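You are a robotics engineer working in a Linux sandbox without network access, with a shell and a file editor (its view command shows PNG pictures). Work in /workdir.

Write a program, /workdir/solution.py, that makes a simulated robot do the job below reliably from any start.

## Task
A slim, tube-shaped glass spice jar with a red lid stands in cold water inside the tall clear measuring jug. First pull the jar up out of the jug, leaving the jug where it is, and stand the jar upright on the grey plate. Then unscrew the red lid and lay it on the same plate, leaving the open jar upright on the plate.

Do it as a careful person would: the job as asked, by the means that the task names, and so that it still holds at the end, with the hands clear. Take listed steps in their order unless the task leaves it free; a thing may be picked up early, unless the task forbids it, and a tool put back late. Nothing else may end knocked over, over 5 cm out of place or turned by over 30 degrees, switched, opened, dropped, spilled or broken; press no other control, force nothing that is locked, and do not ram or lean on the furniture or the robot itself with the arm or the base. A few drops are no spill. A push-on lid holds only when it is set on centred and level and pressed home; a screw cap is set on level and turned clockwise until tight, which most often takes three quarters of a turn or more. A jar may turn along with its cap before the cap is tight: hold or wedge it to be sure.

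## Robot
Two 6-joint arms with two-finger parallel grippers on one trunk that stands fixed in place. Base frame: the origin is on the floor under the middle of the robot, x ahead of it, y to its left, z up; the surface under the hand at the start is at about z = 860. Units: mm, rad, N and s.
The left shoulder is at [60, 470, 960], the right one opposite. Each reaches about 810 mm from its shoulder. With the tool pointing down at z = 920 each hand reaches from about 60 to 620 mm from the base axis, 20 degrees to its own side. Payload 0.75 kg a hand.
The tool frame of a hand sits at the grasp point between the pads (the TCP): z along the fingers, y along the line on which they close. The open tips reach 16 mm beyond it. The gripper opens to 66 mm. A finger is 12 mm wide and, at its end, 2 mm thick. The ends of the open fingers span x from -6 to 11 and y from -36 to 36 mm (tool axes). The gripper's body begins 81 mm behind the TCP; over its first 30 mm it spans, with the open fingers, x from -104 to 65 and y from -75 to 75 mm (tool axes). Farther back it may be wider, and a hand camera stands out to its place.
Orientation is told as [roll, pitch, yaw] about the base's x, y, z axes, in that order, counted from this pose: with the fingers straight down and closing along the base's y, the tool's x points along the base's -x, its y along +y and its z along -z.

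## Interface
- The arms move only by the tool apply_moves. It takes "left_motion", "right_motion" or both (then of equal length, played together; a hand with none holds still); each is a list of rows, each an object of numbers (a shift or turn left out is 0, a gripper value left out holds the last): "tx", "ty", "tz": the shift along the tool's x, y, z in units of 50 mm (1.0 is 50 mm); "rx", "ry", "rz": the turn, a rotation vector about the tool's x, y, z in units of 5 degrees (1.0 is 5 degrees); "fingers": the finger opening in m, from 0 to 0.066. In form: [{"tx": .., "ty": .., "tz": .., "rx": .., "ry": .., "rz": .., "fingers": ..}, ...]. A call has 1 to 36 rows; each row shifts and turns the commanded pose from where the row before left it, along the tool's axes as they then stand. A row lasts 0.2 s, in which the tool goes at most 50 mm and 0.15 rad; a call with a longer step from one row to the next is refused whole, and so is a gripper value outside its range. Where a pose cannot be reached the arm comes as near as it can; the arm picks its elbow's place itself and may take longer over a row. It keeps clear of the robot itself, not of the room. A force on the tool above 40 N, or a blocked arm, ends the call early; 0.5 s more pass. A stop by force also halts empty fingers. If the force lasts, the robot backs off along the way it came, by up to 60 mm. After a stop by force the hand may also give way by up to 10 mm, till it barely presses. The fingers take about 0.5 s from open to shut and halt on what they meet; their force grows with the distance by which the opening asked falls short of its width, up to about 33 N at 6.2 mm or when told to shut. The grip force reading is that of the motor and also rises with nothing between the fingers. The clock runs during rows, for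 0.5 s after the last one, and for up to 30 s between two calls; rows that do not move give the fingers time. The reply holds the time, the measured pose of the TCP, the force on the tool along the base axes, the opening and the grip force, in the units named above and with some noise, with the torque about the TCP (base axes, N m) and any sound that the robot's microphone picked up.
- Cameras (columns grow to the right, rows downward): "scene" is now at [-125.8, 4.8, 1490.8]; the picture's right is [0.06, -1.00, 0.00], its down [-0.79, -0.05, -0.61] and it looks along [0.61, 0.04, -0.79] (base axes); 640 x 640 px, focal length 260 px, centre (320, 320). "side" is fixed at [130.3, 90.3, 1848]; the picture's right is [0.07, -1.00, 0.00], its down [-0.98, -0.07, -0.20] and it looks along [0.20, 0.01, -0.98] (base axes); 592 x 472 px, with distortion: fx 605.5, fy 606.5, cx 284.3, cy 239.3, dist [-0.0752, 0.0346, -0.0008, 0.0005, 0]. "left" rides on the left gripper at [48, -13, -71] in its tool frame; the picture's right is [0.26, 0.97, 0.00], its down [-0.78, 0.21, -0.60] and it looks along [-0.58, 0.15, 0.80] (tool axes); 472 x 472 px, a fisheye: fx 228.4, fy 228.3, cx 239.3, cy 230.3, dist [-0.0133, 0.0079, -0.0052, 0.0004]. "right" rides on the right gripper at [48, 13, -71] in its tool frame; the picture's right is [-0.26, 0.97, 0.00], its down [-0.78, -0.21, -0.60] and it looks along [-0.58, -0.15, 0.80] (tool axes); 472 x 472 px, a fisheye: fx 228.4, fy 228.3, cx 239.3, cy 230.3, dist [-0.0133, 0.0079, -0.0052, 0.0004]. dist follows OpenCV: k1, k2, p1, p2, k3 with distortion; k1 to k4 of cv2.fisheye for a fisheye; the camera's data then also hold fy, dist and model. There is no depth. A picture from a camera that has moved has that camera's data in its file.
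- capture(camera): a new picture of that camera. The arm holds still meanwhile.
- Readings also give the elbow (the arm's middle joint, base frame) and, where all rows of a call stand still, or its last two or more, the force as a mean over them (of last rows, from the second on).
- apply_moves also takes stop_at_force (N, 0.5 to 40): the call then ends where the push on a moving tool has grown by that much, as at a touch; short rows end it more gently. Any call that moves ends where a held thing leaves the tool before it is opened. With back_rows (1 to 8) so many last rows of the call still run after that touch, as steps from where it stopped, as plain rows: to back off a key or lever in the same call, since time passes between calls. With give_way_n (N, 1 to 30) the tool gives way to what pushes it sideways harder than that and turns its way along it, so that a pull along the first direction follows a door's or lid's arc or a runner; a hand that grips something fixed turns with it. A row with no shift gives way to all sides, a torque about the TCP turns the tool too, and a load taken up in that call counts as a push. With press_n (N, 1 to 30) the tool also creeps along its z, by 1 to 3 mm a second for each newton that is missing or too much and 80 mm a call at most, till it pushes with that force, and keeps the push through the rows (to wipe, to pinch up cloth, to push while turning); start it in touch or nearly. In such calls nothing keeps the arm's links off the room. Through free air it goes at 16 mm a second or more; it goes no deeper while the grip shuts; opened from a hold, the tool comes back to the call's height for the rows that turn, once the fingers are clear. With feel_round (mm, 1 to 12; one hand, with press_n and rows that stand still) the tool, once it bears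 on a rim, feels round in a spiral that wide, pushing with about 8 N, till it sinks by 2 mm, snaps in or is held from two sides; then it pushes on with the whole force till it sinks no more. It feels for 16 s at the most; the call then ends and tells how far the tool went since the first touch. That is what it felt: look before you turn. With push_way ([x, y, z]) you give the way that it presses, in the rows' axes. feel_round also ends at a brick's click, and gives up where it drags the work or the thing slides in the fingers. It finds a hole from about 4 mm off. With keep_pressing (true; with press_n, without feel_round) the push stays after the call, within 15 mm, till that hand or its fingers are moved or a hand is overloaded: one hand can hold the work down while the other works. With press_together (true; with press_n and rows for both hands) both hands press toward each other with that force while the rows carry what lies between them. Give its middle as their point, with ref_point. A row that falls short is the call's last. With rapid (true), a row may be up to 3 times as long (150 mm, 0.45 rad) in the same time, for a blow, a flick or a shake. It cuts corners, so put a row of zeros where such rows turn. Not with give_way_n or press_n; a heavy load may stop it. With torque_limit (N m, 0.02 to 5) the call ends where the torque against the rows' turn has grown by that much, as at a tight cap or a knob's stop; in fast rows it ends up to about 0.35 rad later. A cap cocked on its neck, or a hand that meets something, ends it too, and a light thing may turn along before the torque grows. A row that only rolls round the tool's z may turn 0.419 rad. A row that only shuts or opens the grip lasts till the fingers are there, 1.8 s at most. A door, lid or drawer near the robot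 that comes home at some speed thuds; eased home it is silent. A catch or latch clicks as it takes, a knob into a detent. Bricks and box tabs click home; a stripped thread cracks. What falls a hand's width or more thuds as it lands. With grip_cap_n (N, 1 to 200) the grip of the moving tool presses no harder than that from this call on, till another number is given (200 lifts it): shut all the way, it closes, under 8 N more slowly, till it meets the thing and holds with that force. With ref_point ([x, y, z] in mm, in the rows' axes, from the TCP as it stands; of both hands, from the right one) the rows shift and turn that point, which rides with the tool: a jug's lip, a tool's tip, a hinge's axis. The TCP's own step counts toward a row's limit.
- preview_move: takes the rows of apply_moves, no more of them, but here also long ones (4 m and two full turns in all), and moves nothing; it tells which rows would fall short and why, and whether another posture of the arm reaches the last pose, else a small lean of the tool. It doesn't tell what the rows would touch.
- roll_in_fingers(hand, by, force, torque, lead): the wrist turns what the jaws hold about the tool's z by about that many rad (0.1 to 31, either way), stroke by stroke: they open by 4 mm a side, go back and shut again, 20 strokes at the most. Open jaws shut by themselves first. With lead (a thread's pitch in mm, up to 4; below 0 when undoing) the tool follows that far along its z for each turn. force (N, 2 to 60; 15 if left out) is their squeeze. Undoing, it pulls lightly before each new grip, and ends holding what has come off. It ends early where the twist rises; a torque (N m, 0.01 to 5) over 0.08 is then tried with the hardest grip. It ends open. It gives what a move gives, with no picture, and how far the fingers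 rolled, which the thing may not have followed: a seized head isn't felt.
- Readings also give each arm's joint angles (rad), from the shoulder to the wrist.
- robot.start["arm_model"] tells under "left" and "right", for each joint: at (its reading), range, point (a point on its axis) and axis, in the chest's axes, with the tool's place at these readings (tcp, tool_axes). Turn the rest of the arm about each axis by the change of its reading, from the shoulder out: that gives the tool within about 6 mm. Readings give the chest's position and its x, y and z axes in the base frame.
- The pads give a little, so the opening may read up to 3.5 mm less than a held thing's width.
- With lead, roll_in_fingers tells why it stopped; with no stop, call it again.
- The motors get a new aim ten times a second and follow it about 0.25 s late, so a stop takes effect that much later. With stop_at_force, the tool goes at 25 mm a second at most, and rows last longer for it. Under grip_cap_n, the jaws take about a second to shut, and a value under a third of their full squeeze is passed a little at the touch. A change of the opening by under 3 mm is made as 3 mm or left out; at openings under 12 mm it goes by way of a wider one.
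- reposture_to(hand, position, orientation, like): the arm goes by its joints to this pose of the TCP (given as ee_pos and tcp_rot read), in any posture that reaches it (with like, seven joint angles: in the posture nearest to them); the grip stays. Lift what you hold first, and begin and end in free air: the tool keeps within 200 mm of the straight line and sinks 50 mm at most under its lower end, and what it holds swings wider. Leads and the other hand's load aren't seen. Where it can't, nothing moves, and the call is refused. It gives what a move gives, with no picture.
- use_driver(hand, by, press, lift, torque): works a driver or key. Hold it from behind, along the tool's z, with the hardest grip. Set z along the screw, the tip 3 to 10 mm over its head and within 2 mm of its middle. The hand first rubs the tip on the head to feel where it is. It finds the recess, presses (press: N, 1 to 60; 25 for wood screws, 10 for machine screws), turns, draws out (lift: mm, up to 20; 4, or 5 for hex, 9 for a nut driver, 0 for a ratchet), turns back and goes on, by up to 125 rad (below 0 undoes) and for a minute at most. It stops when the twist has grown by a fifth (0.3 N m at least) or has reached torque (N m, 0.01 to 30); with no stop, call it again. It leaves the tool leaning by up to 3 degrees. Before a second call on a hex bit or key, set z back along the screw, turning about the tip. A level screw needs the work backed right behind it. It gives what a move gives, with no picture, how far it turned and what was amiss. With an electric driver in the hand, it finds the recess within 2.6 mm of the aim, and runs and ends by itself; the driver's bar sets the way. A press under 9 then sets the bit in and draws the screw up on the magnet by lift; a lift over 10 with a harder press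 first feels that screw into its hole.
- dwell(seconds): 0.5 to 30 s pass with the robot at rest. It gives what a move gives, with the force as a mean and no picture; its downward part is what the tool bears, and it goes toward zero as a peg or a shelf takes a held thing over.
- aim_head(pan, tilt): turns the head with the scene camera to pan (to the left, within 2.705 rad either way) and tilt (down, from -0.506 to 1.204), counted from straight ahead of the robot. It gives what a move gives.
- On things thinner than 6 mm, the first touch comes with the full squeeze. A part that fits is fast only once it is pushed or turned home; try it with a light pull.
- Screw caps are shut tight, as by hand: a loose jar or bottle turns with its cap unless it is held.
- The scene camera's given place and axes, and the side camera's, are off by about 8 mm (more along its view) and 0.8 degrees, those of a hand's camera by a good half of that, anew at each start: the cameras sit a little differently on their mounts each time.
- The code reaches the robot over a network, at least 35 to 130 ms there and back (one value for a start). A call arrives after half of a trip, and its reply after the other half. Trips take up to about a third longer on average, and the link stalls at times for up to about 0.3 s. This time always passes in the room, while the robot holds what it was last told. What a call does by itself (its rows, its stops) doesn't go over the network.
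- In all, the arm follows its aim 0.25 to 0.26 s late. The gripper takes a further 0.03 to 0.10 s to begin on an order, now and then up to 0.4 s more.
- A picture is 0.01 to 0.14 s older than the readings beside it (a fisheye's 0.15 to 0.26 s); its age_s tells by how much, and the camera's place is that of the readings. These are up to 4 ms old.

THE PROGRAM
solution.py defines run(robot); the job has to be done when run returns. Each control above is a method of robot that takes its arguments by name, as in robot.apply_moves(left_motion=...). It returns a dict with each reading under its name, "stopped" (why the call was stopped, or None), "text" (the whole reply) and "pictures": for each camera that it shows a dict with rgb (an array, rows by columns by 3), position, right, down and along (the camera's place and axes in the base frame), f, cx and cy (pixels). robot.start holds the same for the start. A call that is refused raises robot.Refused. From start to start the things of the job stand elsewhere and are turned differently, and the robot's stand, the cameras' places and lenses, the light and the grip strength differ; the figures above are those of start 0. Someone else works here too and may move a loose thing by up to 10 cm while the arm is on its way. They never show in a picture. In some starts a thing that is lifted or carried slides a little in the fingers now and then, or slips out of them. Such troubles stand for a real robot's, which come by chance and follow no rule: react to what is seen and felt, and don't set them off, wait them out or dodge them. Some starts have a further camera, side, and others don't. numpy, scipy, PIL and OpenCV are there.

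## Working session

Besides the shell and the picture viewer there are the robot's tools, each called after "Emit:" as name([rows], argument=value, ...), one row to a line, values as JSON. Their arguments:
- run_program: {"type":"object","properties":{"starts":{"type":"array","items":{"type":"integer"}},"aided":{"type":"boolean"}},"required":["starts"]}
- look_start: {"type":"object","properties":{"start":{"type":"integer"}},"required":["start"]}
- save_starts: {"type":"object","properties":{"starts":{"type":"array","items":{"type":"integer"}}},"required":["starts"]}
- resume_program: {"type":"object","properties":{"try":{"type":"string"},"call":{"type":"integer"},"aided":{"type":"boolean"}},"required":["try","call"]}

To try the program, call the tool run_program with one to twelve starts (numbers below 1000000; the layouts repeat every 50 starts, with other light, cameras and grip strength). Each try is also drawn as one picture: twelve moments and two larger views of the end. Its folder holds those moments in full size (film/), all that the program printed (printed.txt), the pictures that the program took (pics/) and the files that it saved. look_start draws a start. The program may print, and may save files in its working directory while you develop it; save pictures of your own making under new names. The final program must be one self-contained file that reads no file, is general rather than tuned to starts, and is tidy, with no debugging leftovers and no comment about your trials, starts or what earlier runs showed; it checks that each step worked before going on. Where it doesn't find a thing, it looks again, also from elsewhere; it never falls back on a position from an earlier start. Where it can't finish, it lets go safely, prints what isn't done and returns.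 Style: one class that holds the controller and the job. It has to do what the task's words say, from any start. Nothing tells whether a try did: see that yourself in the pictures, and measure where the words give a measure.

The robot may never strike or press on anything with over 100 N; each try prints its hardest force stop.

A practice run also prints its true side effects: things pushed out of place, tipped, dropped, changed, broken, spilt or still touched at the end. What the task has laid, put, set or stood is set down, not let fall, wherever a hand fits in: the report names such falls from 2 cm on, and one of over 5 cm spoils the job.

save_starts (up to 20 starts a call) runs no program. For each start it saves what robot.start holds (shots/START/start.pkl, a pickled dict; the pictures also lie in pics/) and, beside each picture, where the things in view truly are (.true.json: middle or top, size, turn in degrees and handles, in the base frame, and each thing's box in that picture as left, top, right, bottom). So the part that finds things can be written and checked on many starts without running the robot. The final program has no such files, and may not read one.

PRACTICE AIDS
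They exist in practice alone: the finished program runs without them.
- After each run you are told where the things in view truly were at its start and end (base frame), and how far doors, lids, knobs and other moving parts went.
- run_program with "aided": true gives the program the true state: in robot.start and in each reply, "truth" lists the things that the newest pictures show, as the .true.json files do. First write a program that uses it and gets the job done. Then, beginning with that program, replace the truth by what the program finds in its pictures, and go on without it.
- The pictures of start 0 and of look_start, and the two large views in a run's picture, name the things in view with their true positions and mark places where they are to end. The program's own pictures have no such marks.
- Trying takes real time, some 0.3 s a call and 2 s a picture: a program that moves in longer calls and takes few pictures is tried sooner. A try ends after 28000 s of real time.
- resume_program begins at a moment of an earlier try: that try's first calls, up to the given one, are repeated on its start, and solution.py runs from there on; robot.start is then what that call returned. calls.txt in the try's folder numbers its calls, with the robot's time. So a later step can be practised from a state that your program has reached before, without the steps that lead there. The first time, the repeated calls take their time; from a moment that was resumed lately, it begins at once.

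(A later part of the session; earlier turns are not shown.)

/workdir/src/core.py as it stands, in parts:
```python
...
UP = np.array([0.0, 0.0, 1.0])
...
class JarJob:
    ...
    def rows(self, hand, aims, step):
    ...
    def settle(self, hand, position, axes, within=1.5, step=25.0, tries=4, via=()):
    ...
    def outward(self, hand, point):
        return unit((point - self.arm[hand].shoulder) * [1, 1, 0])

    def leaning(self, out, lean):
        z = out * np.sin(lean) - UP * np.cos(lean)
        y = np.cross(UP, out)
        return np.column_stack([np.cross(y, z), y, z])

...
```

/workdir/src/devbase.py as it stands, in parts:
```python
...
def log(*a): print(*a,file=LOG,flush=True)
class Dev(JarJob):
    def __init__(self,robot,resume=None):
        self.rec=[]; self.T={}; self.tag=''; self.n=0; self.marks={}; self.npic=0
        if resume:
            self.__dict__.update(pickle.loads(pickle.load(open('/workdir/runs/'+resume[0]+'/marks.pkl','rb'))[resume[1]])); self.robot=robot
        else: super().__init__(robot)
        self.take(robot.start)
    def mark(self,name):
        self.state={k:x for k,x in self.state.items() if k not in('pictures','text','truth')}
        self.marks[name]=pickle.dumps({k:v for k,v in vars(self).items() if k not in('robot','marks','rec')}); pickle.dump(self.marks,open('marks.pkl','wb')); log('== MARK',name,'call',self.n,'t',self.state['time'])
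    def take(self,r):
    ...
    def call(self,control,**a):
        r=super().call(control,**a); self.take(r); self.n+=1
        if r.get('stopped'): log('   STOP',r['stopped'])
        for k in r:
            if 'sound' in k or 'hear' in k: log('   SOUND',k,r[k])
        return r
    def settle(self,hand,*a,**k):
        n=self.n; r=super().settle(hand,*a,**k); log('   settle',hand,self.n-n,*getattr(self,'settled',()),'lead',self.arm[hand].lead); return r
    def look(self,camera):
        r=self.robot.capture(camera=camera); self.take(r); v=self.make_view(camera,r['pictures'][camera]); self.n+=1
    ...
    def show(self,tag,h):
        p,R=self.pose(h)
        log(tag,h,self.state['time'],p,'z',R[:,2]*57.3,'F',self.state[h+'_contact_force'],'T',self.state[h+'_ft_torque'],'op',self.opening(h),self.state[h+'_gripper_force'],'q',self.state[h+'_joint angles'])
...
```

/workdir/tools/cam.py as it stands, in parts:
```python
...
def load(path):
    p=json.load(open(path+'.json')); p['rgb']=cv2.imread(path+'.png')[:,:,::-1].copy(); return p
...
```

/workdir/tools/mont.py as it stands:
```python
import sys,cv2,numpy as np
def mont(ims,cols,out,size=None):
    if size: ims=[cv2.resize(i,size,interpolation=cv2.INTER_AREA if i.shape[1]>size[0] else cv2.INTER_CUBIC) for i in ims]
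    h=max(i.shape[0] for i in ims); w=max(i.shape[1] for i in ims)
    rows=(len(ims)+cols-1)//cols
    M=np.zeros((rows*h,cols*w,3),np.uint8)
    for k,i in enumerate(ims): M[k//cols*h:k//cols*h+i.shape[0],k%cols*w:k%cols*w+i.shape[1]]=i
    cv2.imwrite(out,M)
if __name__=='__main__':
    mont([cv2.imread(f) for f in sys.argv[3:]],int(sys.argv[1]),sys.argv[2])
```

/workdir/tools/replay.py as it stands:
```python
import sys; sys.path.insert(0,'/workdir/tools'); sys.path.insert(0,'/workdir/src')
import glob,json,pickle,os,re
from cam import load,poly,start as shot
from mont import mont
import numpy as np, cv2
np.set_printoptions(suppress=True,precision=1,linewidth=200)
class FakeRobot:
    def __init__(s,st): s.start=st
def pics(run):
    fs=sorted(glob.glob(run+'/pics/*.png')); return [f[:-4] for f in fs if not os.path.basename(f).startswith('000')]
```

Emit:
run_program(starts=[7], aided=true)

```text
start 7: the program ran to its end; ended at 137 s after 107 calls; force stops 7, the hardest at 57 N; side effects: saffron jar/cap on the floor; saffron jar broken; measuring jug was pushed out of place; side plate was pushed out of place; side plate is still touched; measuring jug is still touched; picture: runs/007_start7/film.png
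truly, at the start (base frame, mm): saffron jar middle [440.0, 187.0, 914.0], turned -90.0 degrees; side plate middle [422.0, -123.0, 870.0], turned 96.0 degrees; lid middle [440.0, 187.0, 958.0], turned -90.0 degrees; measuring jug middle [455.0, 187.0, 932.0], turned 0.0 degrees; dish of chopped pistachios middle [650.0, 250.0, 875.0], turned -90.0 degrees; pestle middle [630.0, 487.0, 879.0], turned -82.0 degrees; utensil drawer middle [513.0, 110.0, 742.0], slid to 0.0 (shut 0.0, open 340.0); ramekin of semolina middle [770.0, 260.0, 883.0], turned -90.0 degrees
truly, at the end (base frame, mm): saffron jar middle [7757.0, -25145.0, -59951.0], turned -150.0 degrees; side plate middle [462.0, -90.0, 879.0], turned 93.0 degrees; measuring jug middle [508.0, 192.0, 944.0], turned 28.0 degrees; utensil drawer middle [513.0, 110.0, 742.0], slid to 0.0 (shut 0.0, open 340.0); pinch bowl middle [713.0, 39.0, 881.0], turned -90.0 degrees; mixing bowl middle [750.0, -150.0, 919.0], turned -90.0 degrees; dish of chopped pistachios middle [650.0, 250.0, 875.0], turned -90.0 degrees; fluted ramekin middle [787.0, 70.0, 879.0], turned -90.0 degrees; place mat middle [810.0, -166.0, 861.0], its own corners [[570.0, 1.0, 862.0], [570.0, -332.0, 862.0], [1050.0, -332.0, 862.0], [1050.0, 1.0, 862.0]], 100% lying open; small bowl middle [881.0, 45.0, 888.0], turned -90.0 degrees; ramekin of semolina middle [770.0, 260.0, 883.0], turned -90.0 degrees; pestle middle [630.0, 487.0, 879.0], turned -82.0 degrees; spatula middle [680.0, -435.0, 864.0], turned -8.0 degrees
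truly, parts that move: utensil drawer slides from 0 (shut) to 340 (open) mm: 0 at the start, 0 to 0 on the way, 0 at the end; linen drawer slides from 0 (shut) to 340 (open) mm: 0 at the start, 0 to 0 on the way, 0 at the end
```

```bash
cd /workdir; cut -c1-260 runs/007_start7/log.txt
```

```text
== MARK s_pick call 0 t 0.0
cal left True [ 52.8 -17.8 -80.3]
cal right True [ 48.7   9.5 -72.6]
   settle left 2 [-0.8  1.6 -0.2] [ 0.2 -0.  -0.1] lead [ 0.4 -3.  -7.4]
  see z1080 left guess [438.4 191.4 967. ] fit (array([438.3, 191.4, 965.9]), np.float64(0.92), 55) | lid [440.0, 187.0, 958.0] t0 y-90.0 | jar [440.0, 187.0, 914.0] t0 y-90.0
   settle left 1 [ 3.1 -2.1 -1.2] [ 0.   0.2 -0. ] lead [-2.7 -0.9 -6.2]
  see z1035 left guess [439.  190.4 965.9] fit (array([439.6, 190.1, 964.3]), np.float64(0.9), 54) | lid [440.0, 187.0, 958.0] t0 y-90.0 | jar [440.0, 187.0, 914.0] t0 y-90.0
   settle left 1 [-1.1  1.   2. ] [ 0.1 -0.1  0. ] lead [-1.6 -1.9 -8.2]
  see dz26 left guess [439.6 190.1 964.3] fit (array([440.3, 189.5, 964.3]), np.float64(0.93), 56) | lid [440.0, 187.0, 958.0] t0 y-90.0 | jar [440.0, 187.0, 914.0] t0 y-90.0
   settle left 3 [-1.1 -0.8  0.1] [0.1 0.1 0. ] lead [-2.2 -0.9 -5.9]
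  see dz20 left guess [440.3 189.5 964.3] fit (array([440.2, 189.6, 965.4]), np.float64(0.9), 54) | lid [440.0, 187.0, 958.0] t0 y-90.0 | jar [440.0, 187.0, 914.0] t0 y-90.0
   settle left 4 [-0.7  0.2  1.7] [ 0.1 -0.   0. ] lead [-2.1 -0.3 -5.6]
  see dz4 left guess [440.2 189.6 965.4] fit (array([440.4, 189.3, 965.7]), np.float64(0.82), 45) | lid [440.0, 187.0, 958.0] t0 y-90.0 | jar [440.0, 187.0, 914.0] t0 y-90.0
shut left 34.2 [441.9 187.8 971.1] z [  6.   -4.1 -56.8] F [2.5, 0.0, 3.3] T [-0.29, -0.12, 0.0] op 37.8 33.1 q [0.639, 0.333, 0.0, 1.421, -0.005, 1.26, 0.005]
  see shut left guess [440.4 189.3 965.7] fit (array([440.1, 189.3, 966.2]), np.float64(0.81), 35) | lid [440.0, 187.0, 959.0] t0 y-90.0 | jar [440.0, 187.0, 914.0] t0 y-90.0
up left 38.0 [ 434.3  191.1 1136.6] z [  9.1  -6.3 -56.2] F [5.7, -3.3, -5.3] T [0.02, -0.18, 0.04] op 37.8 32.7 q [0.644, 0.305, 0.0, 0.909, -0.007, 1.735, 0.002]
  see up left guess [ 432.8  192.4 1131.6] fit (array([ 432.9,  192.1, 1132.4]), np.float64(0.76), 32) | lid [433.0, 190.0, 1124.0] t4 y-90.0 | jar [436.0, 189.0, 1080.0] t4 y-90.0
== MARK s_hand call 25 t 38.0
   settle left 1 [-1.7 -0.5 -3.6] [ 0.  -0.3  0.1] lead [-0.4  0.2 -2. ]
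W left 41.4 [ 248.4  127.2 1136.3] z [  1.3  -7.2 -56.8] F [1.5, 0.7, 2.3] T [-0.18, -0.05, -0.03] op 37.8 33.2 q [1.047, 0.061, 0.0, 1.244, 0.044, 1.717, -0.422]
  see W left guess [ 248.3  129.5 1131.4] fit (array([ 248.3,  129.5, 1131.5]), np.float64(0.82), 36) | lid [246.0, 126.0, 1124.0] t1 y-138.0 | jar [247.0, 126.0, 1080.0] t1 y-138.0
   settle right 4 [-3.   5.6  8.7] [ 1.2 -0.4  0.7] lead [  14.5   54.9 -112.6]
side90 right 49.1 [ 219.9   53.4 1119.6] z [ 16.   53.2 -14.1] F [-1.4, 0.8, 5.0] T [0.29, -0.07, 0.01] op 66.0 0.0 q [1.272, 0.026, 0.0, 1.848, -0.073, -0.056, 0.072]
  see side90 right guess [ 248.3  129.5 1131.4] fit (array([ 247.3,  170.8, 1142.7]), np.float64(0.68), 41) | lid [246.0, 126.0, 1123.0] t1 y-138.0 | jar [247.0, 127.0, 1078.0] t1 y-138.0
   STOP stopped in row 9 (right hand): the force on the tool passed its limit at 40 N (the readings are from after the stop) (hand on the other arm); the commanded pose is now the measured one
   settle right 1 [-3.   5.6  8.7] [ 1.2 -0.4  0.7] lead [0. 0. 0.]
side40 right 51.7 [ 238.9  125.4 1138.6] z [ 16.4  53.3 -13.3] F [1.6, 10.9, 3.6] T [0.05, -0.05, -0.09] op 66.0 0.1 q [1.281, 0.25, 0.0, 1.492, -0.112, 0.065, 0.143]
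  see side40 right guess [ 247.3  170.8 1142.7] fit (array([ 254.8,  185.1, 1150. ]), np.float64(0.58), 35) | lid [257.0, 140.0, 1131.0] t2 y-137.0 | jar [258.0, 140.0, 1087.0] t2 y-137.0
   STOP stopped in row 4 (right hand): the force on the tool passed its limit at 40 N (the readings are from after the stop) (hand on the other arm); the commanded pose is now the measured one
   settle right 1 [-3.   5.6  8.7] [ 1.2 -0.4  0.7] lead [0. 0. 0.]
side0 right 53.2 [ 248.5  142.7 1143.1] z [ 16.6  53.4 -12.5] F [5.2, 15.4, 2.4] T [-0.1, 0.08, -0.04] op 66.0 0.0 q [1.272, 0.312, 0.0, 1.395, -0.038, 0.084, 0.098]
  see side0 right guess [ 254.8  185.1 1150. ] fit (array([ 262.2,  187.3, 1151.3]), np.float64(0.4), 24) | lid [263.0, 150.0, 1141.0] t3 y-134.0 | jar [265.0, 149.0, 1097.0] t3 y-134.0
shut right 59.3 [ 244.   143.  1140.5] z [ 16.3  53.5 -12.6] F [0.0, 8.9, -1.4] T [0.09, -0.57, -0.01] op 46.2 32.6 q [1.281, 0.309, 0.0, 1.405, -0.073, 0.079, 0.103]
  see sideshut right guess [ 254.8  185.1 1150. ] fit (array([ 261.3,  185.3, 1152.6]), np.float64(0.38), 23) | lid [263.0, 149.0, 1140.0] t3 y-134.0 | jar [265.0, 149.0, 1096.0] t3 y-134.0
rel left 60.7 [ 270.1  153.5 1152. ] z [  4.5  -7.1 -56.7] F [0.2, 12.1, -7.8] T [-0.18, -0.08, -0.27] op 64.8 0.1 q [0.983, 0.017, 0.0, 1.246, 0.003, 1.731, -0.424]
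rel right 60.7 [ 236.7  144.7 1139.2] z [ 15.6  53.6 -12.9] F [-1.1, 8.1, -0.3] T [-0.1, -0.27, 0.33] op 46.2 32.7 q [1.293, 0.309, 0.0, 1.407, -0.065, 0.082, 0.103]
   STOP stopped in row 6 (left hand): the force on the tool passed its limit at 41 N (the readings are from after the stop) (hand on the other arm); the commanded pose is now the measured one
  see alone right guess [ 243.9  188.1 1170.3] fit (array([ 243.8,  178.5, 1170.3]), np.float64(0.3), 18) | lid [252.0, 156.0, 1161.0] t13 y-134.0 | jar [242.0, 152.0, 1118.0] t13 y-134.0
load (array([-18.8,   2.4,  40.3]), array([-1. ,  0. , -0.2]))
== MARK s_stand call 42 t 62.4
   STOP stopped in row 2 (right hand): the force on the tool passed its limit at 40 N (the readings are from after the stop) (hand on the other arm); the commanded pose is now the measured one
   settle right 1 [-3.   5.6  8.7] [ 1.2 -0.4  0.7] lead [0. 0. 0.]
off right 63.8 [ 226.1  129.9 1160.9] z [15.4 54.3 -9.8] F [-0.5, -15.5, -2.9] T [-0.02, 0.04, -0.01] op 40.5 0.0 q [1.304, 0.239, 0.0, 1.473, -0.269, 0.031, 0.368]
  see off right guess [ 237.3  171.3 1172.7] fit None | lid [249.0, 142.0, 798.0] t15 y-143.0 | jar [242.0, 138.0, 369.0] t12 y-148.0
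   SOUND heard crash, thud
   settle right 4 [ -3.6 -40.4   5.4] [-0.2 -0.1  0.3] lead [   9.9 -318.9 -142.7]
low right 79.0 [ 406.6 -177.7  980.4] z [ 39.9  39.1 -12.6] F [10.3, 7.0, -8.7] T [0.17, -0.27, 0.07] op 40.5 0.2 q [0.646, 0.037, 0.0, 2.424, -0.199, -0.675, 0.152]
  see low right guess [ 436.3 -145.9  989.9] fit None | lid [249.0, 142.0, 798.0] t15 y-143.0 | jar [7757.0, -25145.0, -59951.0] t10 y-150.0
down8 right 82.1 [ 386.9 -143.8  977.2] z [ 40.4  38.8 -12.1] F [-6.4, -9.8, 4.4] T [-0.22, 0.22, 0.1] op 40.5 0.1 q [0.799, 0.072, 0.0, 2.402, 0.056, -0.689, -0.005]
  see down8 right guess [ 416.9 -112.5  987.1] fit None | lid [249.0, 142.0, 798.0] t15 y-143.0 | jar [7757.0, -25145.0, -59951.0] t10 y-150.0
down0 right 83.5 [ 387.1 -141.4  972.5] z [ 40.6  38.7 -11.7] F [-1.3, -4.5, 5.7] T [-0.25, 0.21, 0.1] op 40.5 0.0 q [0.806, 0.094, 0.0, 2.402, 0.063, -0.719, -0.009]
  see down0 right guess [ 417.1 -110.2  982.7] fit None | lid [249.0, 142.0, 798.0] t15 y-143.0 | jar [7757.0, -25145.0, -59951.0] t10 y-150.0
down-8 right 84.8 [ 386.8 -139.   965.9] z [ 40.5  38.8 -11.6] F [0.4, -2.6, 6.7] T [-0.25, 0.21, 0.08] op 40.5 0.1 q [0.812, 0.12, 0.0, 2.402, 0.068, -0.749, -0.01]
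  see down-8 right guess [ 416.7 -107.7  976.2] fit None | lid [249.0, 142.0, 798.0] t15 y-143.0 | jar [7757.0, -25145.0, -59951.0] t10 y-150.0
down-16 right 86.2 [ 386.8 -138.1  960. ] z [ 40.5  38.9 -11.3] F [3.3, 0.8, 6.1] T [-0.25, 0.23, 0.15] op 40.5 0.1 q [0.813, 0.145, 0.0, 2.403, 0.07, -0.778, -0.01]
  see down-16 right guess [ 416.7 -106.9  970.6] fit None | lid [249.0, 142.0, 798.0] t15 y-143.0 | jar [7757.0, -25145.0, -59951.0] t10 y-150.0
relieved right 87.8 [ 385.3 -139.2  955.8] z [ 40.1  38.8 -13.1] F [3.0, 5.2, -11.4] T [0.27, -0.15, -0.11] op 40.5 0.2 q [0.813, 0.138, 0.0, 2.403, 0.068, -0.742, -0.012]
open right 89.0 [ 385.3 -139.3  955.4] z [ 40.2  38.7 -13.2] F [1.6, 3.9, -9.9] T [0.14, -0.02, -0.12] op 65.4 0.0 q [0.813, 0.138, 0.0, 2.403, 0.068, -0.738, -0.014]
  see open right guess [ 415.3 -107.6  965. ] fit None | lid [249.0, 142.0, 798.0] t15 y-143.0 | jar [7757.0, -25145.0, -59951.0] t10 y-150.0
== MARK s_repick call 64 t 93.2
   settle right 4 [ -59.8 -110.6   55.8] [ 47.9 -47.1  -2.7] lead [ 244.4  126.5 -370.1]
  see z1060 right guess [ 415.3 -107.6  965. ] fit None | lid [249.0, 142.0, 798.0] t15 y-143.0 | jar [7757.0, -25145.0, -59951.0] t10 y-150.0
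   settle right 4 [-82.9 -95.6 122.3] [ 39.1 -37.5  -0.4] lead [ 581.2  538.1 -828.1]
  see dz26 right guess [ 415.3 -107.6  965. ] fit None | lid [249.0, 142.0, 798.0] t15 y-143.0 | jar [7757.0, -25145.0, -59951.0] t10 y-150.0
   settle right 4 [-94.2 -97.7 122.4] [ 35.4 -32.5   0.6] lead [  942.3   929.6 -1337.9]
  see dz20 right guess [ 415.3 -107.6  965. ] fit None | lid [249.0, 142.0, 798.0] t15 y-143.0 | jar [7757.0, -25145.0, -59951.0] t10 y-150.0
   settle right 5 [-92.1 -85.2 153.9] [ 32.5 -28.3   2. ] lead [ 1311.9  1288.2 -1905.4]
  see dz4 right guess [ 415.3 -107.6  965. ] fit None | lid [249.0, 142.0, 798.0] t15 y-143.0 | jar [7757.0, -25145.0, -59951.0] t10 y-150.0
shut right 113.5 [ 326.5 -189.7 1122.9] z [ 25.1  30.1 -41.8] F [-7.2, -6.1, -8.4] T [0.32, -0.14, -0.05] op 0.0 26.3 q [0.777, -0.358, 0.0, 1.906, -3.053, -0.846, 3.053]
  see shut right guess [ 415.3 -107.6  965. ] fit None | lid [249.0, 142.0, 798.0] t15 y-143.0 | jar [7757.0, -25145.0, -59951.0] t10 y-150.0
up right 114.6 [ 327.5 -191.2 1115.2] z [ 25.4  29.8 -41.9] F [4.1, 1.9, 6.5] T [-0.22, 0.3, 0.09] op 0.0 25.7 q [0.775, -0.358, 0.0, 1.932, -3.06, -0.82, 3.053]
   MOVED side plate [422.0, -123.0, 870.0] [462.0, -90.0, 882.0] 94.0
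   STOP stopped in row 12 (right hand): the force on the tool passed its limit at 40 N (the readings are from after the stop); the commanded pose is now the measured one
   settle right 2 [ 235.1  139.7 -249.4] [-0.4  0.2  2.6] lead [0. 0. 0.]
W right 122.8 [511.6 -29.2 879.1] z [ 21.8  38.5 -36.4] F [11.0, 9.9, -3.3] T [-0.19, 0.11, -0.2] op 0.0 0.1 q [0.684, 0.649, 0.0, 1.471, -2.105, -0.33, 1.862]
  see W right guess [595.2  84.2 738.7] fit None | lid [249.0, 142.0, 798.0] t15 y-143.0 | jar [7757.0, -25145.0, -59951.0] t10 y-150.0
   MOVED measuring jug [455.0, 187.0, 932.0] [484.0, 191.0, 932.0] 17.0
   settle left 4 [-136.3  -20.1  338.6] [ 31.2  12.4 -18. ] lead [  546.3    79.2 -1352.7]
side90 left 128.8 [ 392.7  122.2 1008.6] z [ 32.2 -37.6 -28.8] F [-11.6, -9.5, 24.8] T [1.12, -1.63, 0.46] op 65.4 0.0 q [0.777, -0.03, 0.0, 2.135, 1.632, 0.073, -1.939]
  see side90 left guess [595.2  84.2 738.7] fit None | lid [249.0, 142.0, 798.0] t15 y-143.0 | jar [7757.0, -25145.0, -59951.0] t10 y-150.0
   MOVED measuring jug [484.0, 191.0, 932.0] [494.0, 207.0, 934.0] 20.0
   STOP stopped in row 4 (left hand): the force on the tool passed its limit at 57 N (the readings are from after the stop); the commanded pose is now the measured one
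   settle left 1 [-136.3  -20.1  338.6] [ 31.2  12.4 -18. ] lead [0. 0. 0.]
side40 left 130.3 [ 401.8  133.7 1009.3] z [ 32.8 -39.5 -25.5] F [-0.8, 4.6, -1.9] T [-0.19, -0.17, -0.15] op 66.0 0.6 q [0.717, -0.03, 0.0, 2.176, 2.204, 0.18, -2.559]
  see side40 left guess [595.2  84.2 738.7] fit None | lid [249.0, 142.0, 798.0] t15 y-143.0 | jar [7757.0, -25145.0, -59951.0] t10 y-150.0
   MOVED measuring jug [494.0, 207.0, 934.0] [523.0, 201.0, 933.0] 27.0
   STOP stopped in row 8 (left hand): the force on the tool passed its limit at 40 N (the readings are from after the stop); the commanded pose is now the measured one
   settle left 1 [-136.3  -20.1  338.6] [ 31.2  12.4 -18. ] lead [0. 0. 0.]
side0 left 132.7 [ 439.6  115.2 1006.8] z [ 35.4 -42.6 -14.5] F [-4.2, 3.1, -2.4] T [-0.17, -0.25, -0.08] op 65.7 0.8 q [0.677, 0.131, 0.0, 2.135, 2.702, 0.471, -3.091]
  see side0 left guess [595.2  84.2 738.7] fit None | lid [249.0, 142.0, 798.0] t15 y-143.0 | jar [7757.0, -25145.0, -59951.0] t10 y-150.0
   MOVED measuring jug [523.0, 201.0, 932.0] [508.0, 192.0, 944.0] 28.0
shut left 134.6 [ 440.2  115.3 1011.1] z [ 35.5 -42.7 -14. ] F [0.7, -2.8, 1.5] T [0.18, 0.07, 0.04] op 0.0 25.8 q [0.675, 0.126, 0.0, 2.131, 2.702, 0.473, -3.089]
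  see sideshut left guess [595.2  84.2 738.7] fit None | lid [249.0, 142.0, 798.0] t15 y-143.0 | jar [7757.0, -25145.0, -59951.0] t10 y-150.0
== MARK s_roll call 105 t 134.6
   STOP the jaws are shut, and hold nothing
time: 136.8
left_ee_pos: [440.2, 115.4, 1011.2]
left_tcp_rot: [0.854, -1.19, -1.766]
left_contact_force: [0.0, -2.2, -0.1]
left_mean force: [0.62, -1.61, 0.67]
left_ft_torque: [-0.02, 0.01, -0.02]
left_opening: 0.0
left_gripper_force: 25.8
left_joint angles: [0.675, 0.126, 0.0, 2.131, 2.702, 0.473, -3.087]
left_elbow: [135.1, 410.0, 1250.0]
right_ee_pos: [510.0, -30.6, 880.2]
right_tcp_rot: [-0.037, -0.876, 1.103]
right_contact_force: [1.1, 0.6, 1.1]
right_mean force: [0.46, 0.24, 1.31]
right_ft_torque: [-0.04, -0.12, -0.09]
right_opening: 0.0
right_gripper_force: 0.1
right_joint angles: [0.684, 0.642, 0.0, 1.477, -2.128, -0.335, 1.878]
right_elbow: [236.1, -326.0, 1164.0]
chest position: [-0.2, 0.0, 959.9]
chest axes: [[1.0, 0.0, 0.0002], [0.0, 1.0, 0.0], [-0.0002, 0.0, 1.0]]
head pan, tilt: [-0.171, 0.846]
stops so far: 7, the hardest at 57 N
fingers rolled: 0.0
strokes: 0
stopped: the jaws are shut, and hold nothing
roll right 136.8 [510.  -30.6 880.2] z [ 21.7  38.3 -36.7] F [1.1, 0.6, 1.1] T [-0.04, -0.12, -0.09] op 0.0 0.1 q [0.684, 0.642, 0.0, 1.477, -2.128, -0.335, 1.878]
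roll left 136.8 [ 440.2  115.4 1011.2] z [ 35.6 -42.7 -14. ] F [0.0, -2.2, -0.1] T [-0.02, 0.01, -0.02] op 0.0 25.8 q [0.675, 0.126, 0.0, 2.131, 2.702, 0.473, -3.087]
  see roll left guess [595.2  84.6 738.8] fit None | lid [249.0, 142.0, 798.0] t15 y-143.0 | jar [7757.0, -25145.0, -59951.0] t10 y-150.0
== MARK end call 107 t 136.8
```

View /workdir/runs/007_start7/film.png

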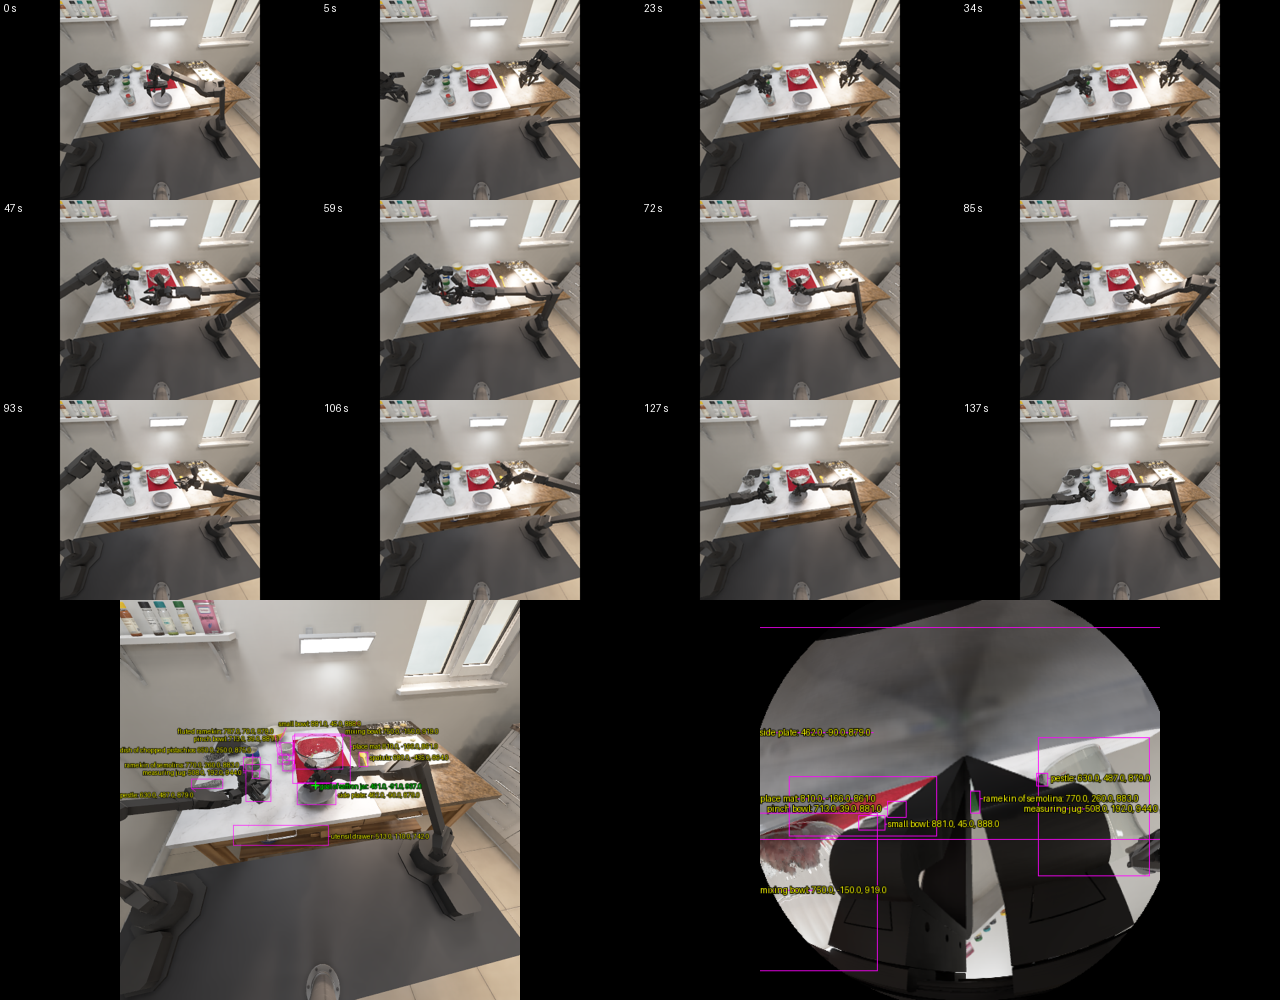

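```bash
cd /workdir; sed -n 26,36p runs/007_start7/calls.txt | cut -c1-400; ls runs/007_start7/pics | head -30; python3 - <<'E'
import sys; sys.path.insert(0,'tools')
from replay import *
P=pics('runs/007_start7'); rec=pickle.load(open('runs/007_start7/log.pkl','rb'))
print([(i,r['tag'],r['camera']) for i,r in enumerate(rec[:18])])
mont([cv2.imread(P[i]+'.png') for i in (8,9,10,11,12,13)],3,'out/m.png',(560,560))
E
```

```text
26 41.4 s apply_moves
27 41.5 s capture
28 45.2 s apply_moves
29 46.0 s apply_moves
30 46.9 s apply_moves
31 49.1 s apply_moves
32 49.2 s capture
33 51.7 s apply_moves
34 51.8 s capture
35 53.2 s apply_moves
36 53.3 s capture
000_left.json
000_left.png
000_right.json
000_right.png
000_scene.json
000_scene.png
000_side.json
000_side.png
004_scene.json
004_scene.png
008_left.json
008_left.png
010_left.json
010_left.png
014_left.json
014_left.png
019_left.json
019_left.png
026_left.json
026_left.png
029_left.json
029_left.png
031_left.json
031_left.png
034_left.json
034_left.png
040_right.json
040_right.png
042_right.json
042_right.png
[(0, '', 'scene'), (1, 'z1080', 'left'), (2, 'z1035', 'left'), (3, 'dz26', 'left'), (4, 'dz20', 'left'), (5, 'dz4', 'left'), (6, 'shut', 'left'), (7, 'up', 'left'), (8, 'W', 'left'), (9, 'side90', 'right'), (10, 'side40', 'right'), (11, 'side0', 'right'), (12, 'side0', 'scene'), (13, 'sideshut', 'right'), (14, 'alone', 'right'), (15, 'off', 'right'), (16, 'low', 'right'), (17, 'low', 'scene')]
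```

View /workdir/out/m.png

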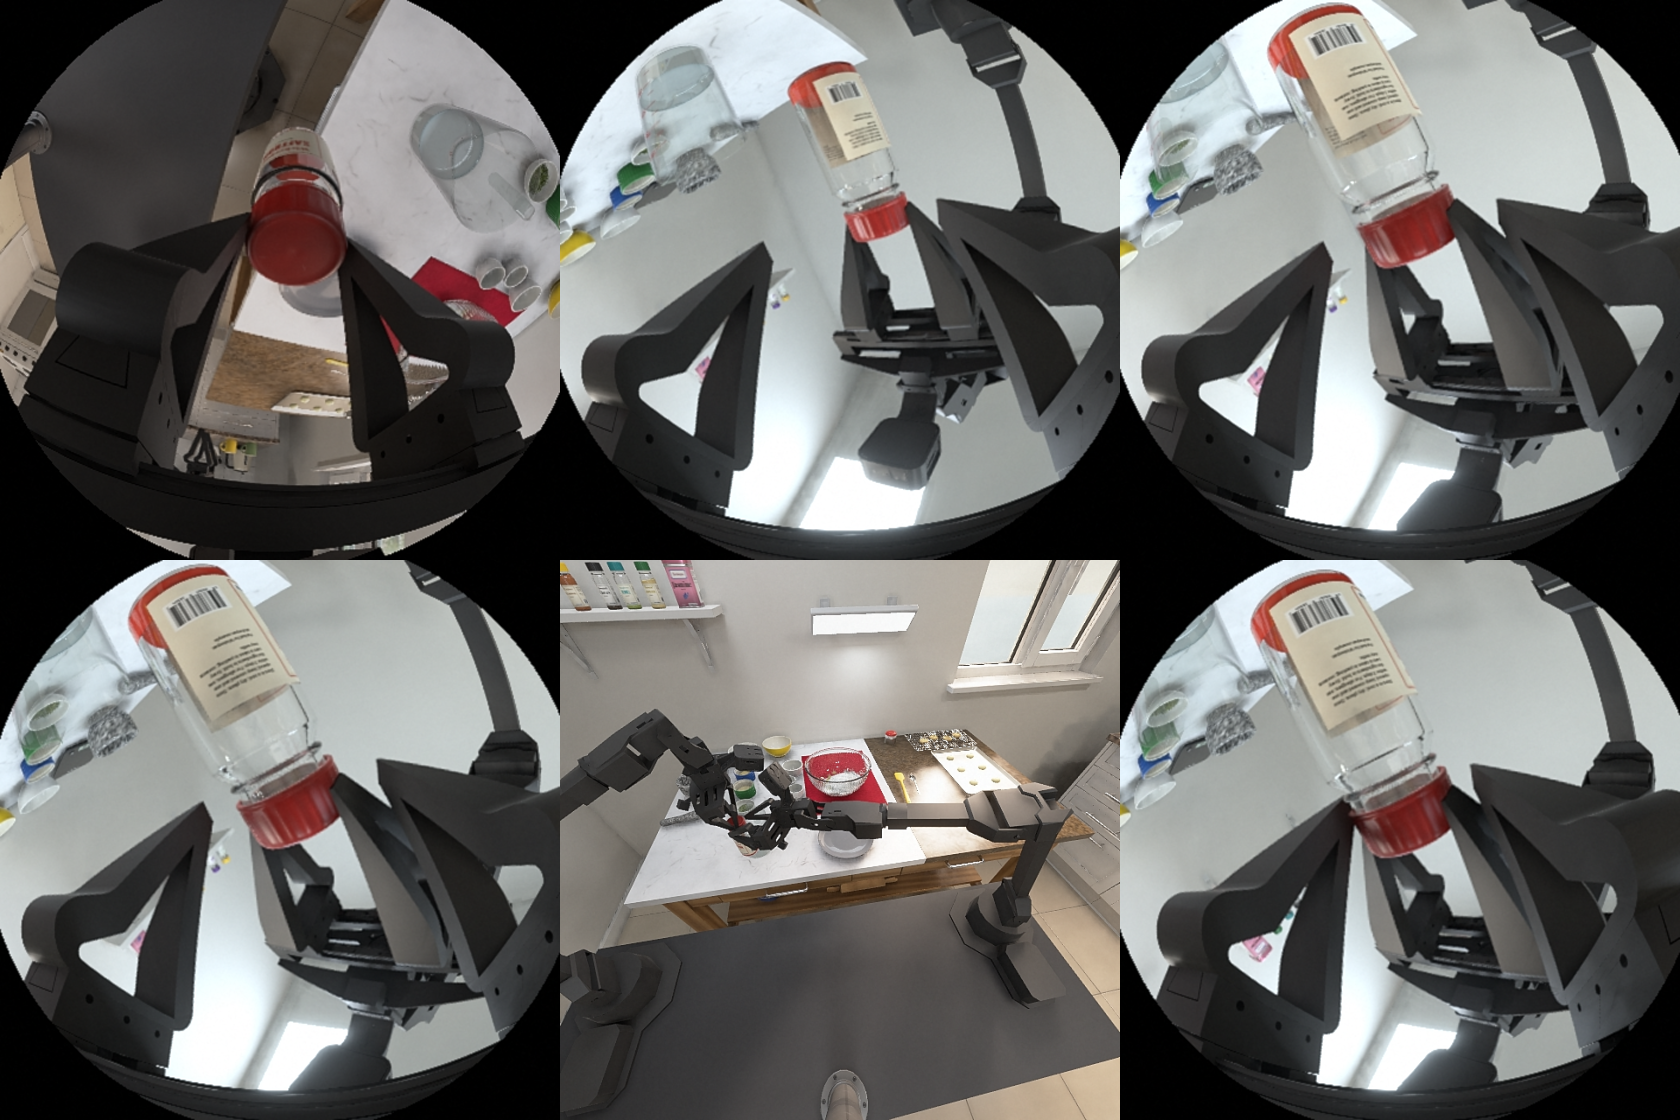

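```bash
cd /workdir; python3 - <<'E'
s=open('src/devbase.py').read()
s=s.replace("        if r.get('stopped'): log('   STOP',r['stopped'])\n","""        if r.get('stopped'): log('   STOP',r['stopped'])
        for k,x in r.items():
            if k not in self.known and not k.startswith(('left_','right_','chest','head','heard')) and x is not None: log('   KEY',k,x)
        for l in r['text'].split('\\n'):
            if l.split(':')[0] not in r: log('   TEXT',l)
""").replace("class Dev(JarJob):\n","class Dev(JarJob):\n    known=('stopped','text','time','pictures','truth','stops so far')\n")
open('src/devbase.py','w').write(s)
E
cat > src/exp4.py <<'E'
def run(robot):
    j=Dev(robot,('007_start7','s_hand')); j.state.update(robot.start)
    h='right'; top=np.array([248.3,129.5,1131.4]); g=top-UP*48; R=j.leaning(j.outward(h,g),np.pi/2-.27); g=g-R[:,0]*3.6-R[:,2]*90
    log('goal',g)
    import copy
    keep=j.arm[h].aim; log(robot.preview_move(right_motion=j.rows(h,[(g,R)],30))['text']); j.arm[h].aim=keep
    for k in range(3):
        j.settle(h,g,R,step=30,tries=1); j.show('s',h)
E
cat src/core.py src/devbase.py src/exp4.py > solution.py
```

```text
(no output)
```

Emit:
resume_program(try="007_start7", call=27, aided=true)

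```text
start 7: the program ran to its end; ended at 47 s after 4 calls; force stops 0; side effects: saffron jar/cap is still touched; picture: runs/008_start7/film.png
truly, at the start (base frame, mm): saffron jar middle [440.0, 187.0, 914.0], turned -90.0 degrees; side plate middle [422.0, -123.0, 870.0], turned 96.0 degrees; lid middle [440.0, 187.0, 958.0], turned -90.0 degrees; measuring jug middle [455.0, 187.0, 932.0], turned 0.0 degrees; dish of chopped pistachios middle [650.0, 250.0, 875.0], turned -90.0 degrees; pestle middle [630.0, 487.0, 879.0], turned -82.0 degrees; utensil drawer middle [513.0, 110.0, 742.0], slid to 0.0 (shut 0.0, open 340.0); ramekin of semolina middle [770.0, 260.0, 883.0], turned -90.0 degrees
truly, at the end (base frame, mm): saffron jar middle [247.0, 127.0, 1079.0], turned -138.0 degrees; side plate middle [422.0, -123.0, 870.0], turned 96.0 degrees; lid middle [246.0, 126.0, 1123.0], turned -138.0 degrees; measuring jug middle [455.0, 187.0, 932.0], turned 0.0 degrees
truly, parts that move: utensil drawer slides from 0 (shut) to 340 (open) mm: 0 at the start, 0 to 0 on the way, 0 at the end
```

```bash
cd /workdir; d=$(ls -d runs/* | tail -1); echo $d; cut -c1-500 $d/log.txt
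```

```text
runs/008_start7
goal [ 222.6   47.7 1110.9]
every row is in reach
   KEY right hand out of reach, approached as far as the arm can row 15 (row 15: the arm can't take that pose from this posture; short by 16.0 mm and 0.07 rad)
   KEY right joints allow a turn about the tool's z of [3.316, -5.061]
   settle right 1 [ -3.4 -23.6  34.1] [ 1.3  0.9 -1.1] lead [  3.4  23.6 -34.1]
s right 45.4 [ 219.2   24.1 1145. ] z [ 17.3  52.7 -14.4] F [-0.8, -13.2, -2.2] T [-0.29, 0.15, -0.11] op 66.0 0.0 q [1.264, -0.086, 0.0, 1.887, -0.426, 0.024, 0.45]
   KEY right hand out of reach, approached as far as the arm can row 1 (row 1: the arm can't take that pose from this posture; short by 20.0 mm and 0.052 rad)
   KEY right joints allow a turn about the tool's z of [3.491, -5.585]
   settle right 1 [ -4.2 -20.3  35.3] [ 1.6  0.5 -0.8] lead [  7.6  43.8 -69.4]
s right 46.2 [ 218.4   27.4 1146.2] z [ 17.1  52.9 -14. ] F [-2.3, -10.9, -2.1] T [-0.3, 0.12, -0.15] op 66.0 0.1 q [1.265, -0.077, 0.0, 1.88, -0.456, 0.017, 0.475]
   KEY right hand out of reach, approached as far as the arm can row 1 (row 1: the arm can't take that pose from this posture; short by 21.0 mm and 0.052 rad)
   KEY right joints allow a turn about the tool's z of [3.491, -5.585]
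   settle right 1 [ -3.7 -17.4  35.6] [ 1.7  0.5 -0.7] lead [  11.3   61.2 -105.1]
s right 47.0 [ 218.9   30.3 1146.5] z [ 17.   52.9 -13.9] F [-2.1, -13.1, -3.7] T [0.01, -0.13, 0.02] op 66.0 0.0 q [1.267, -0.068, 0.0, 1.868, -0.476, 0.017, 0.494]
```

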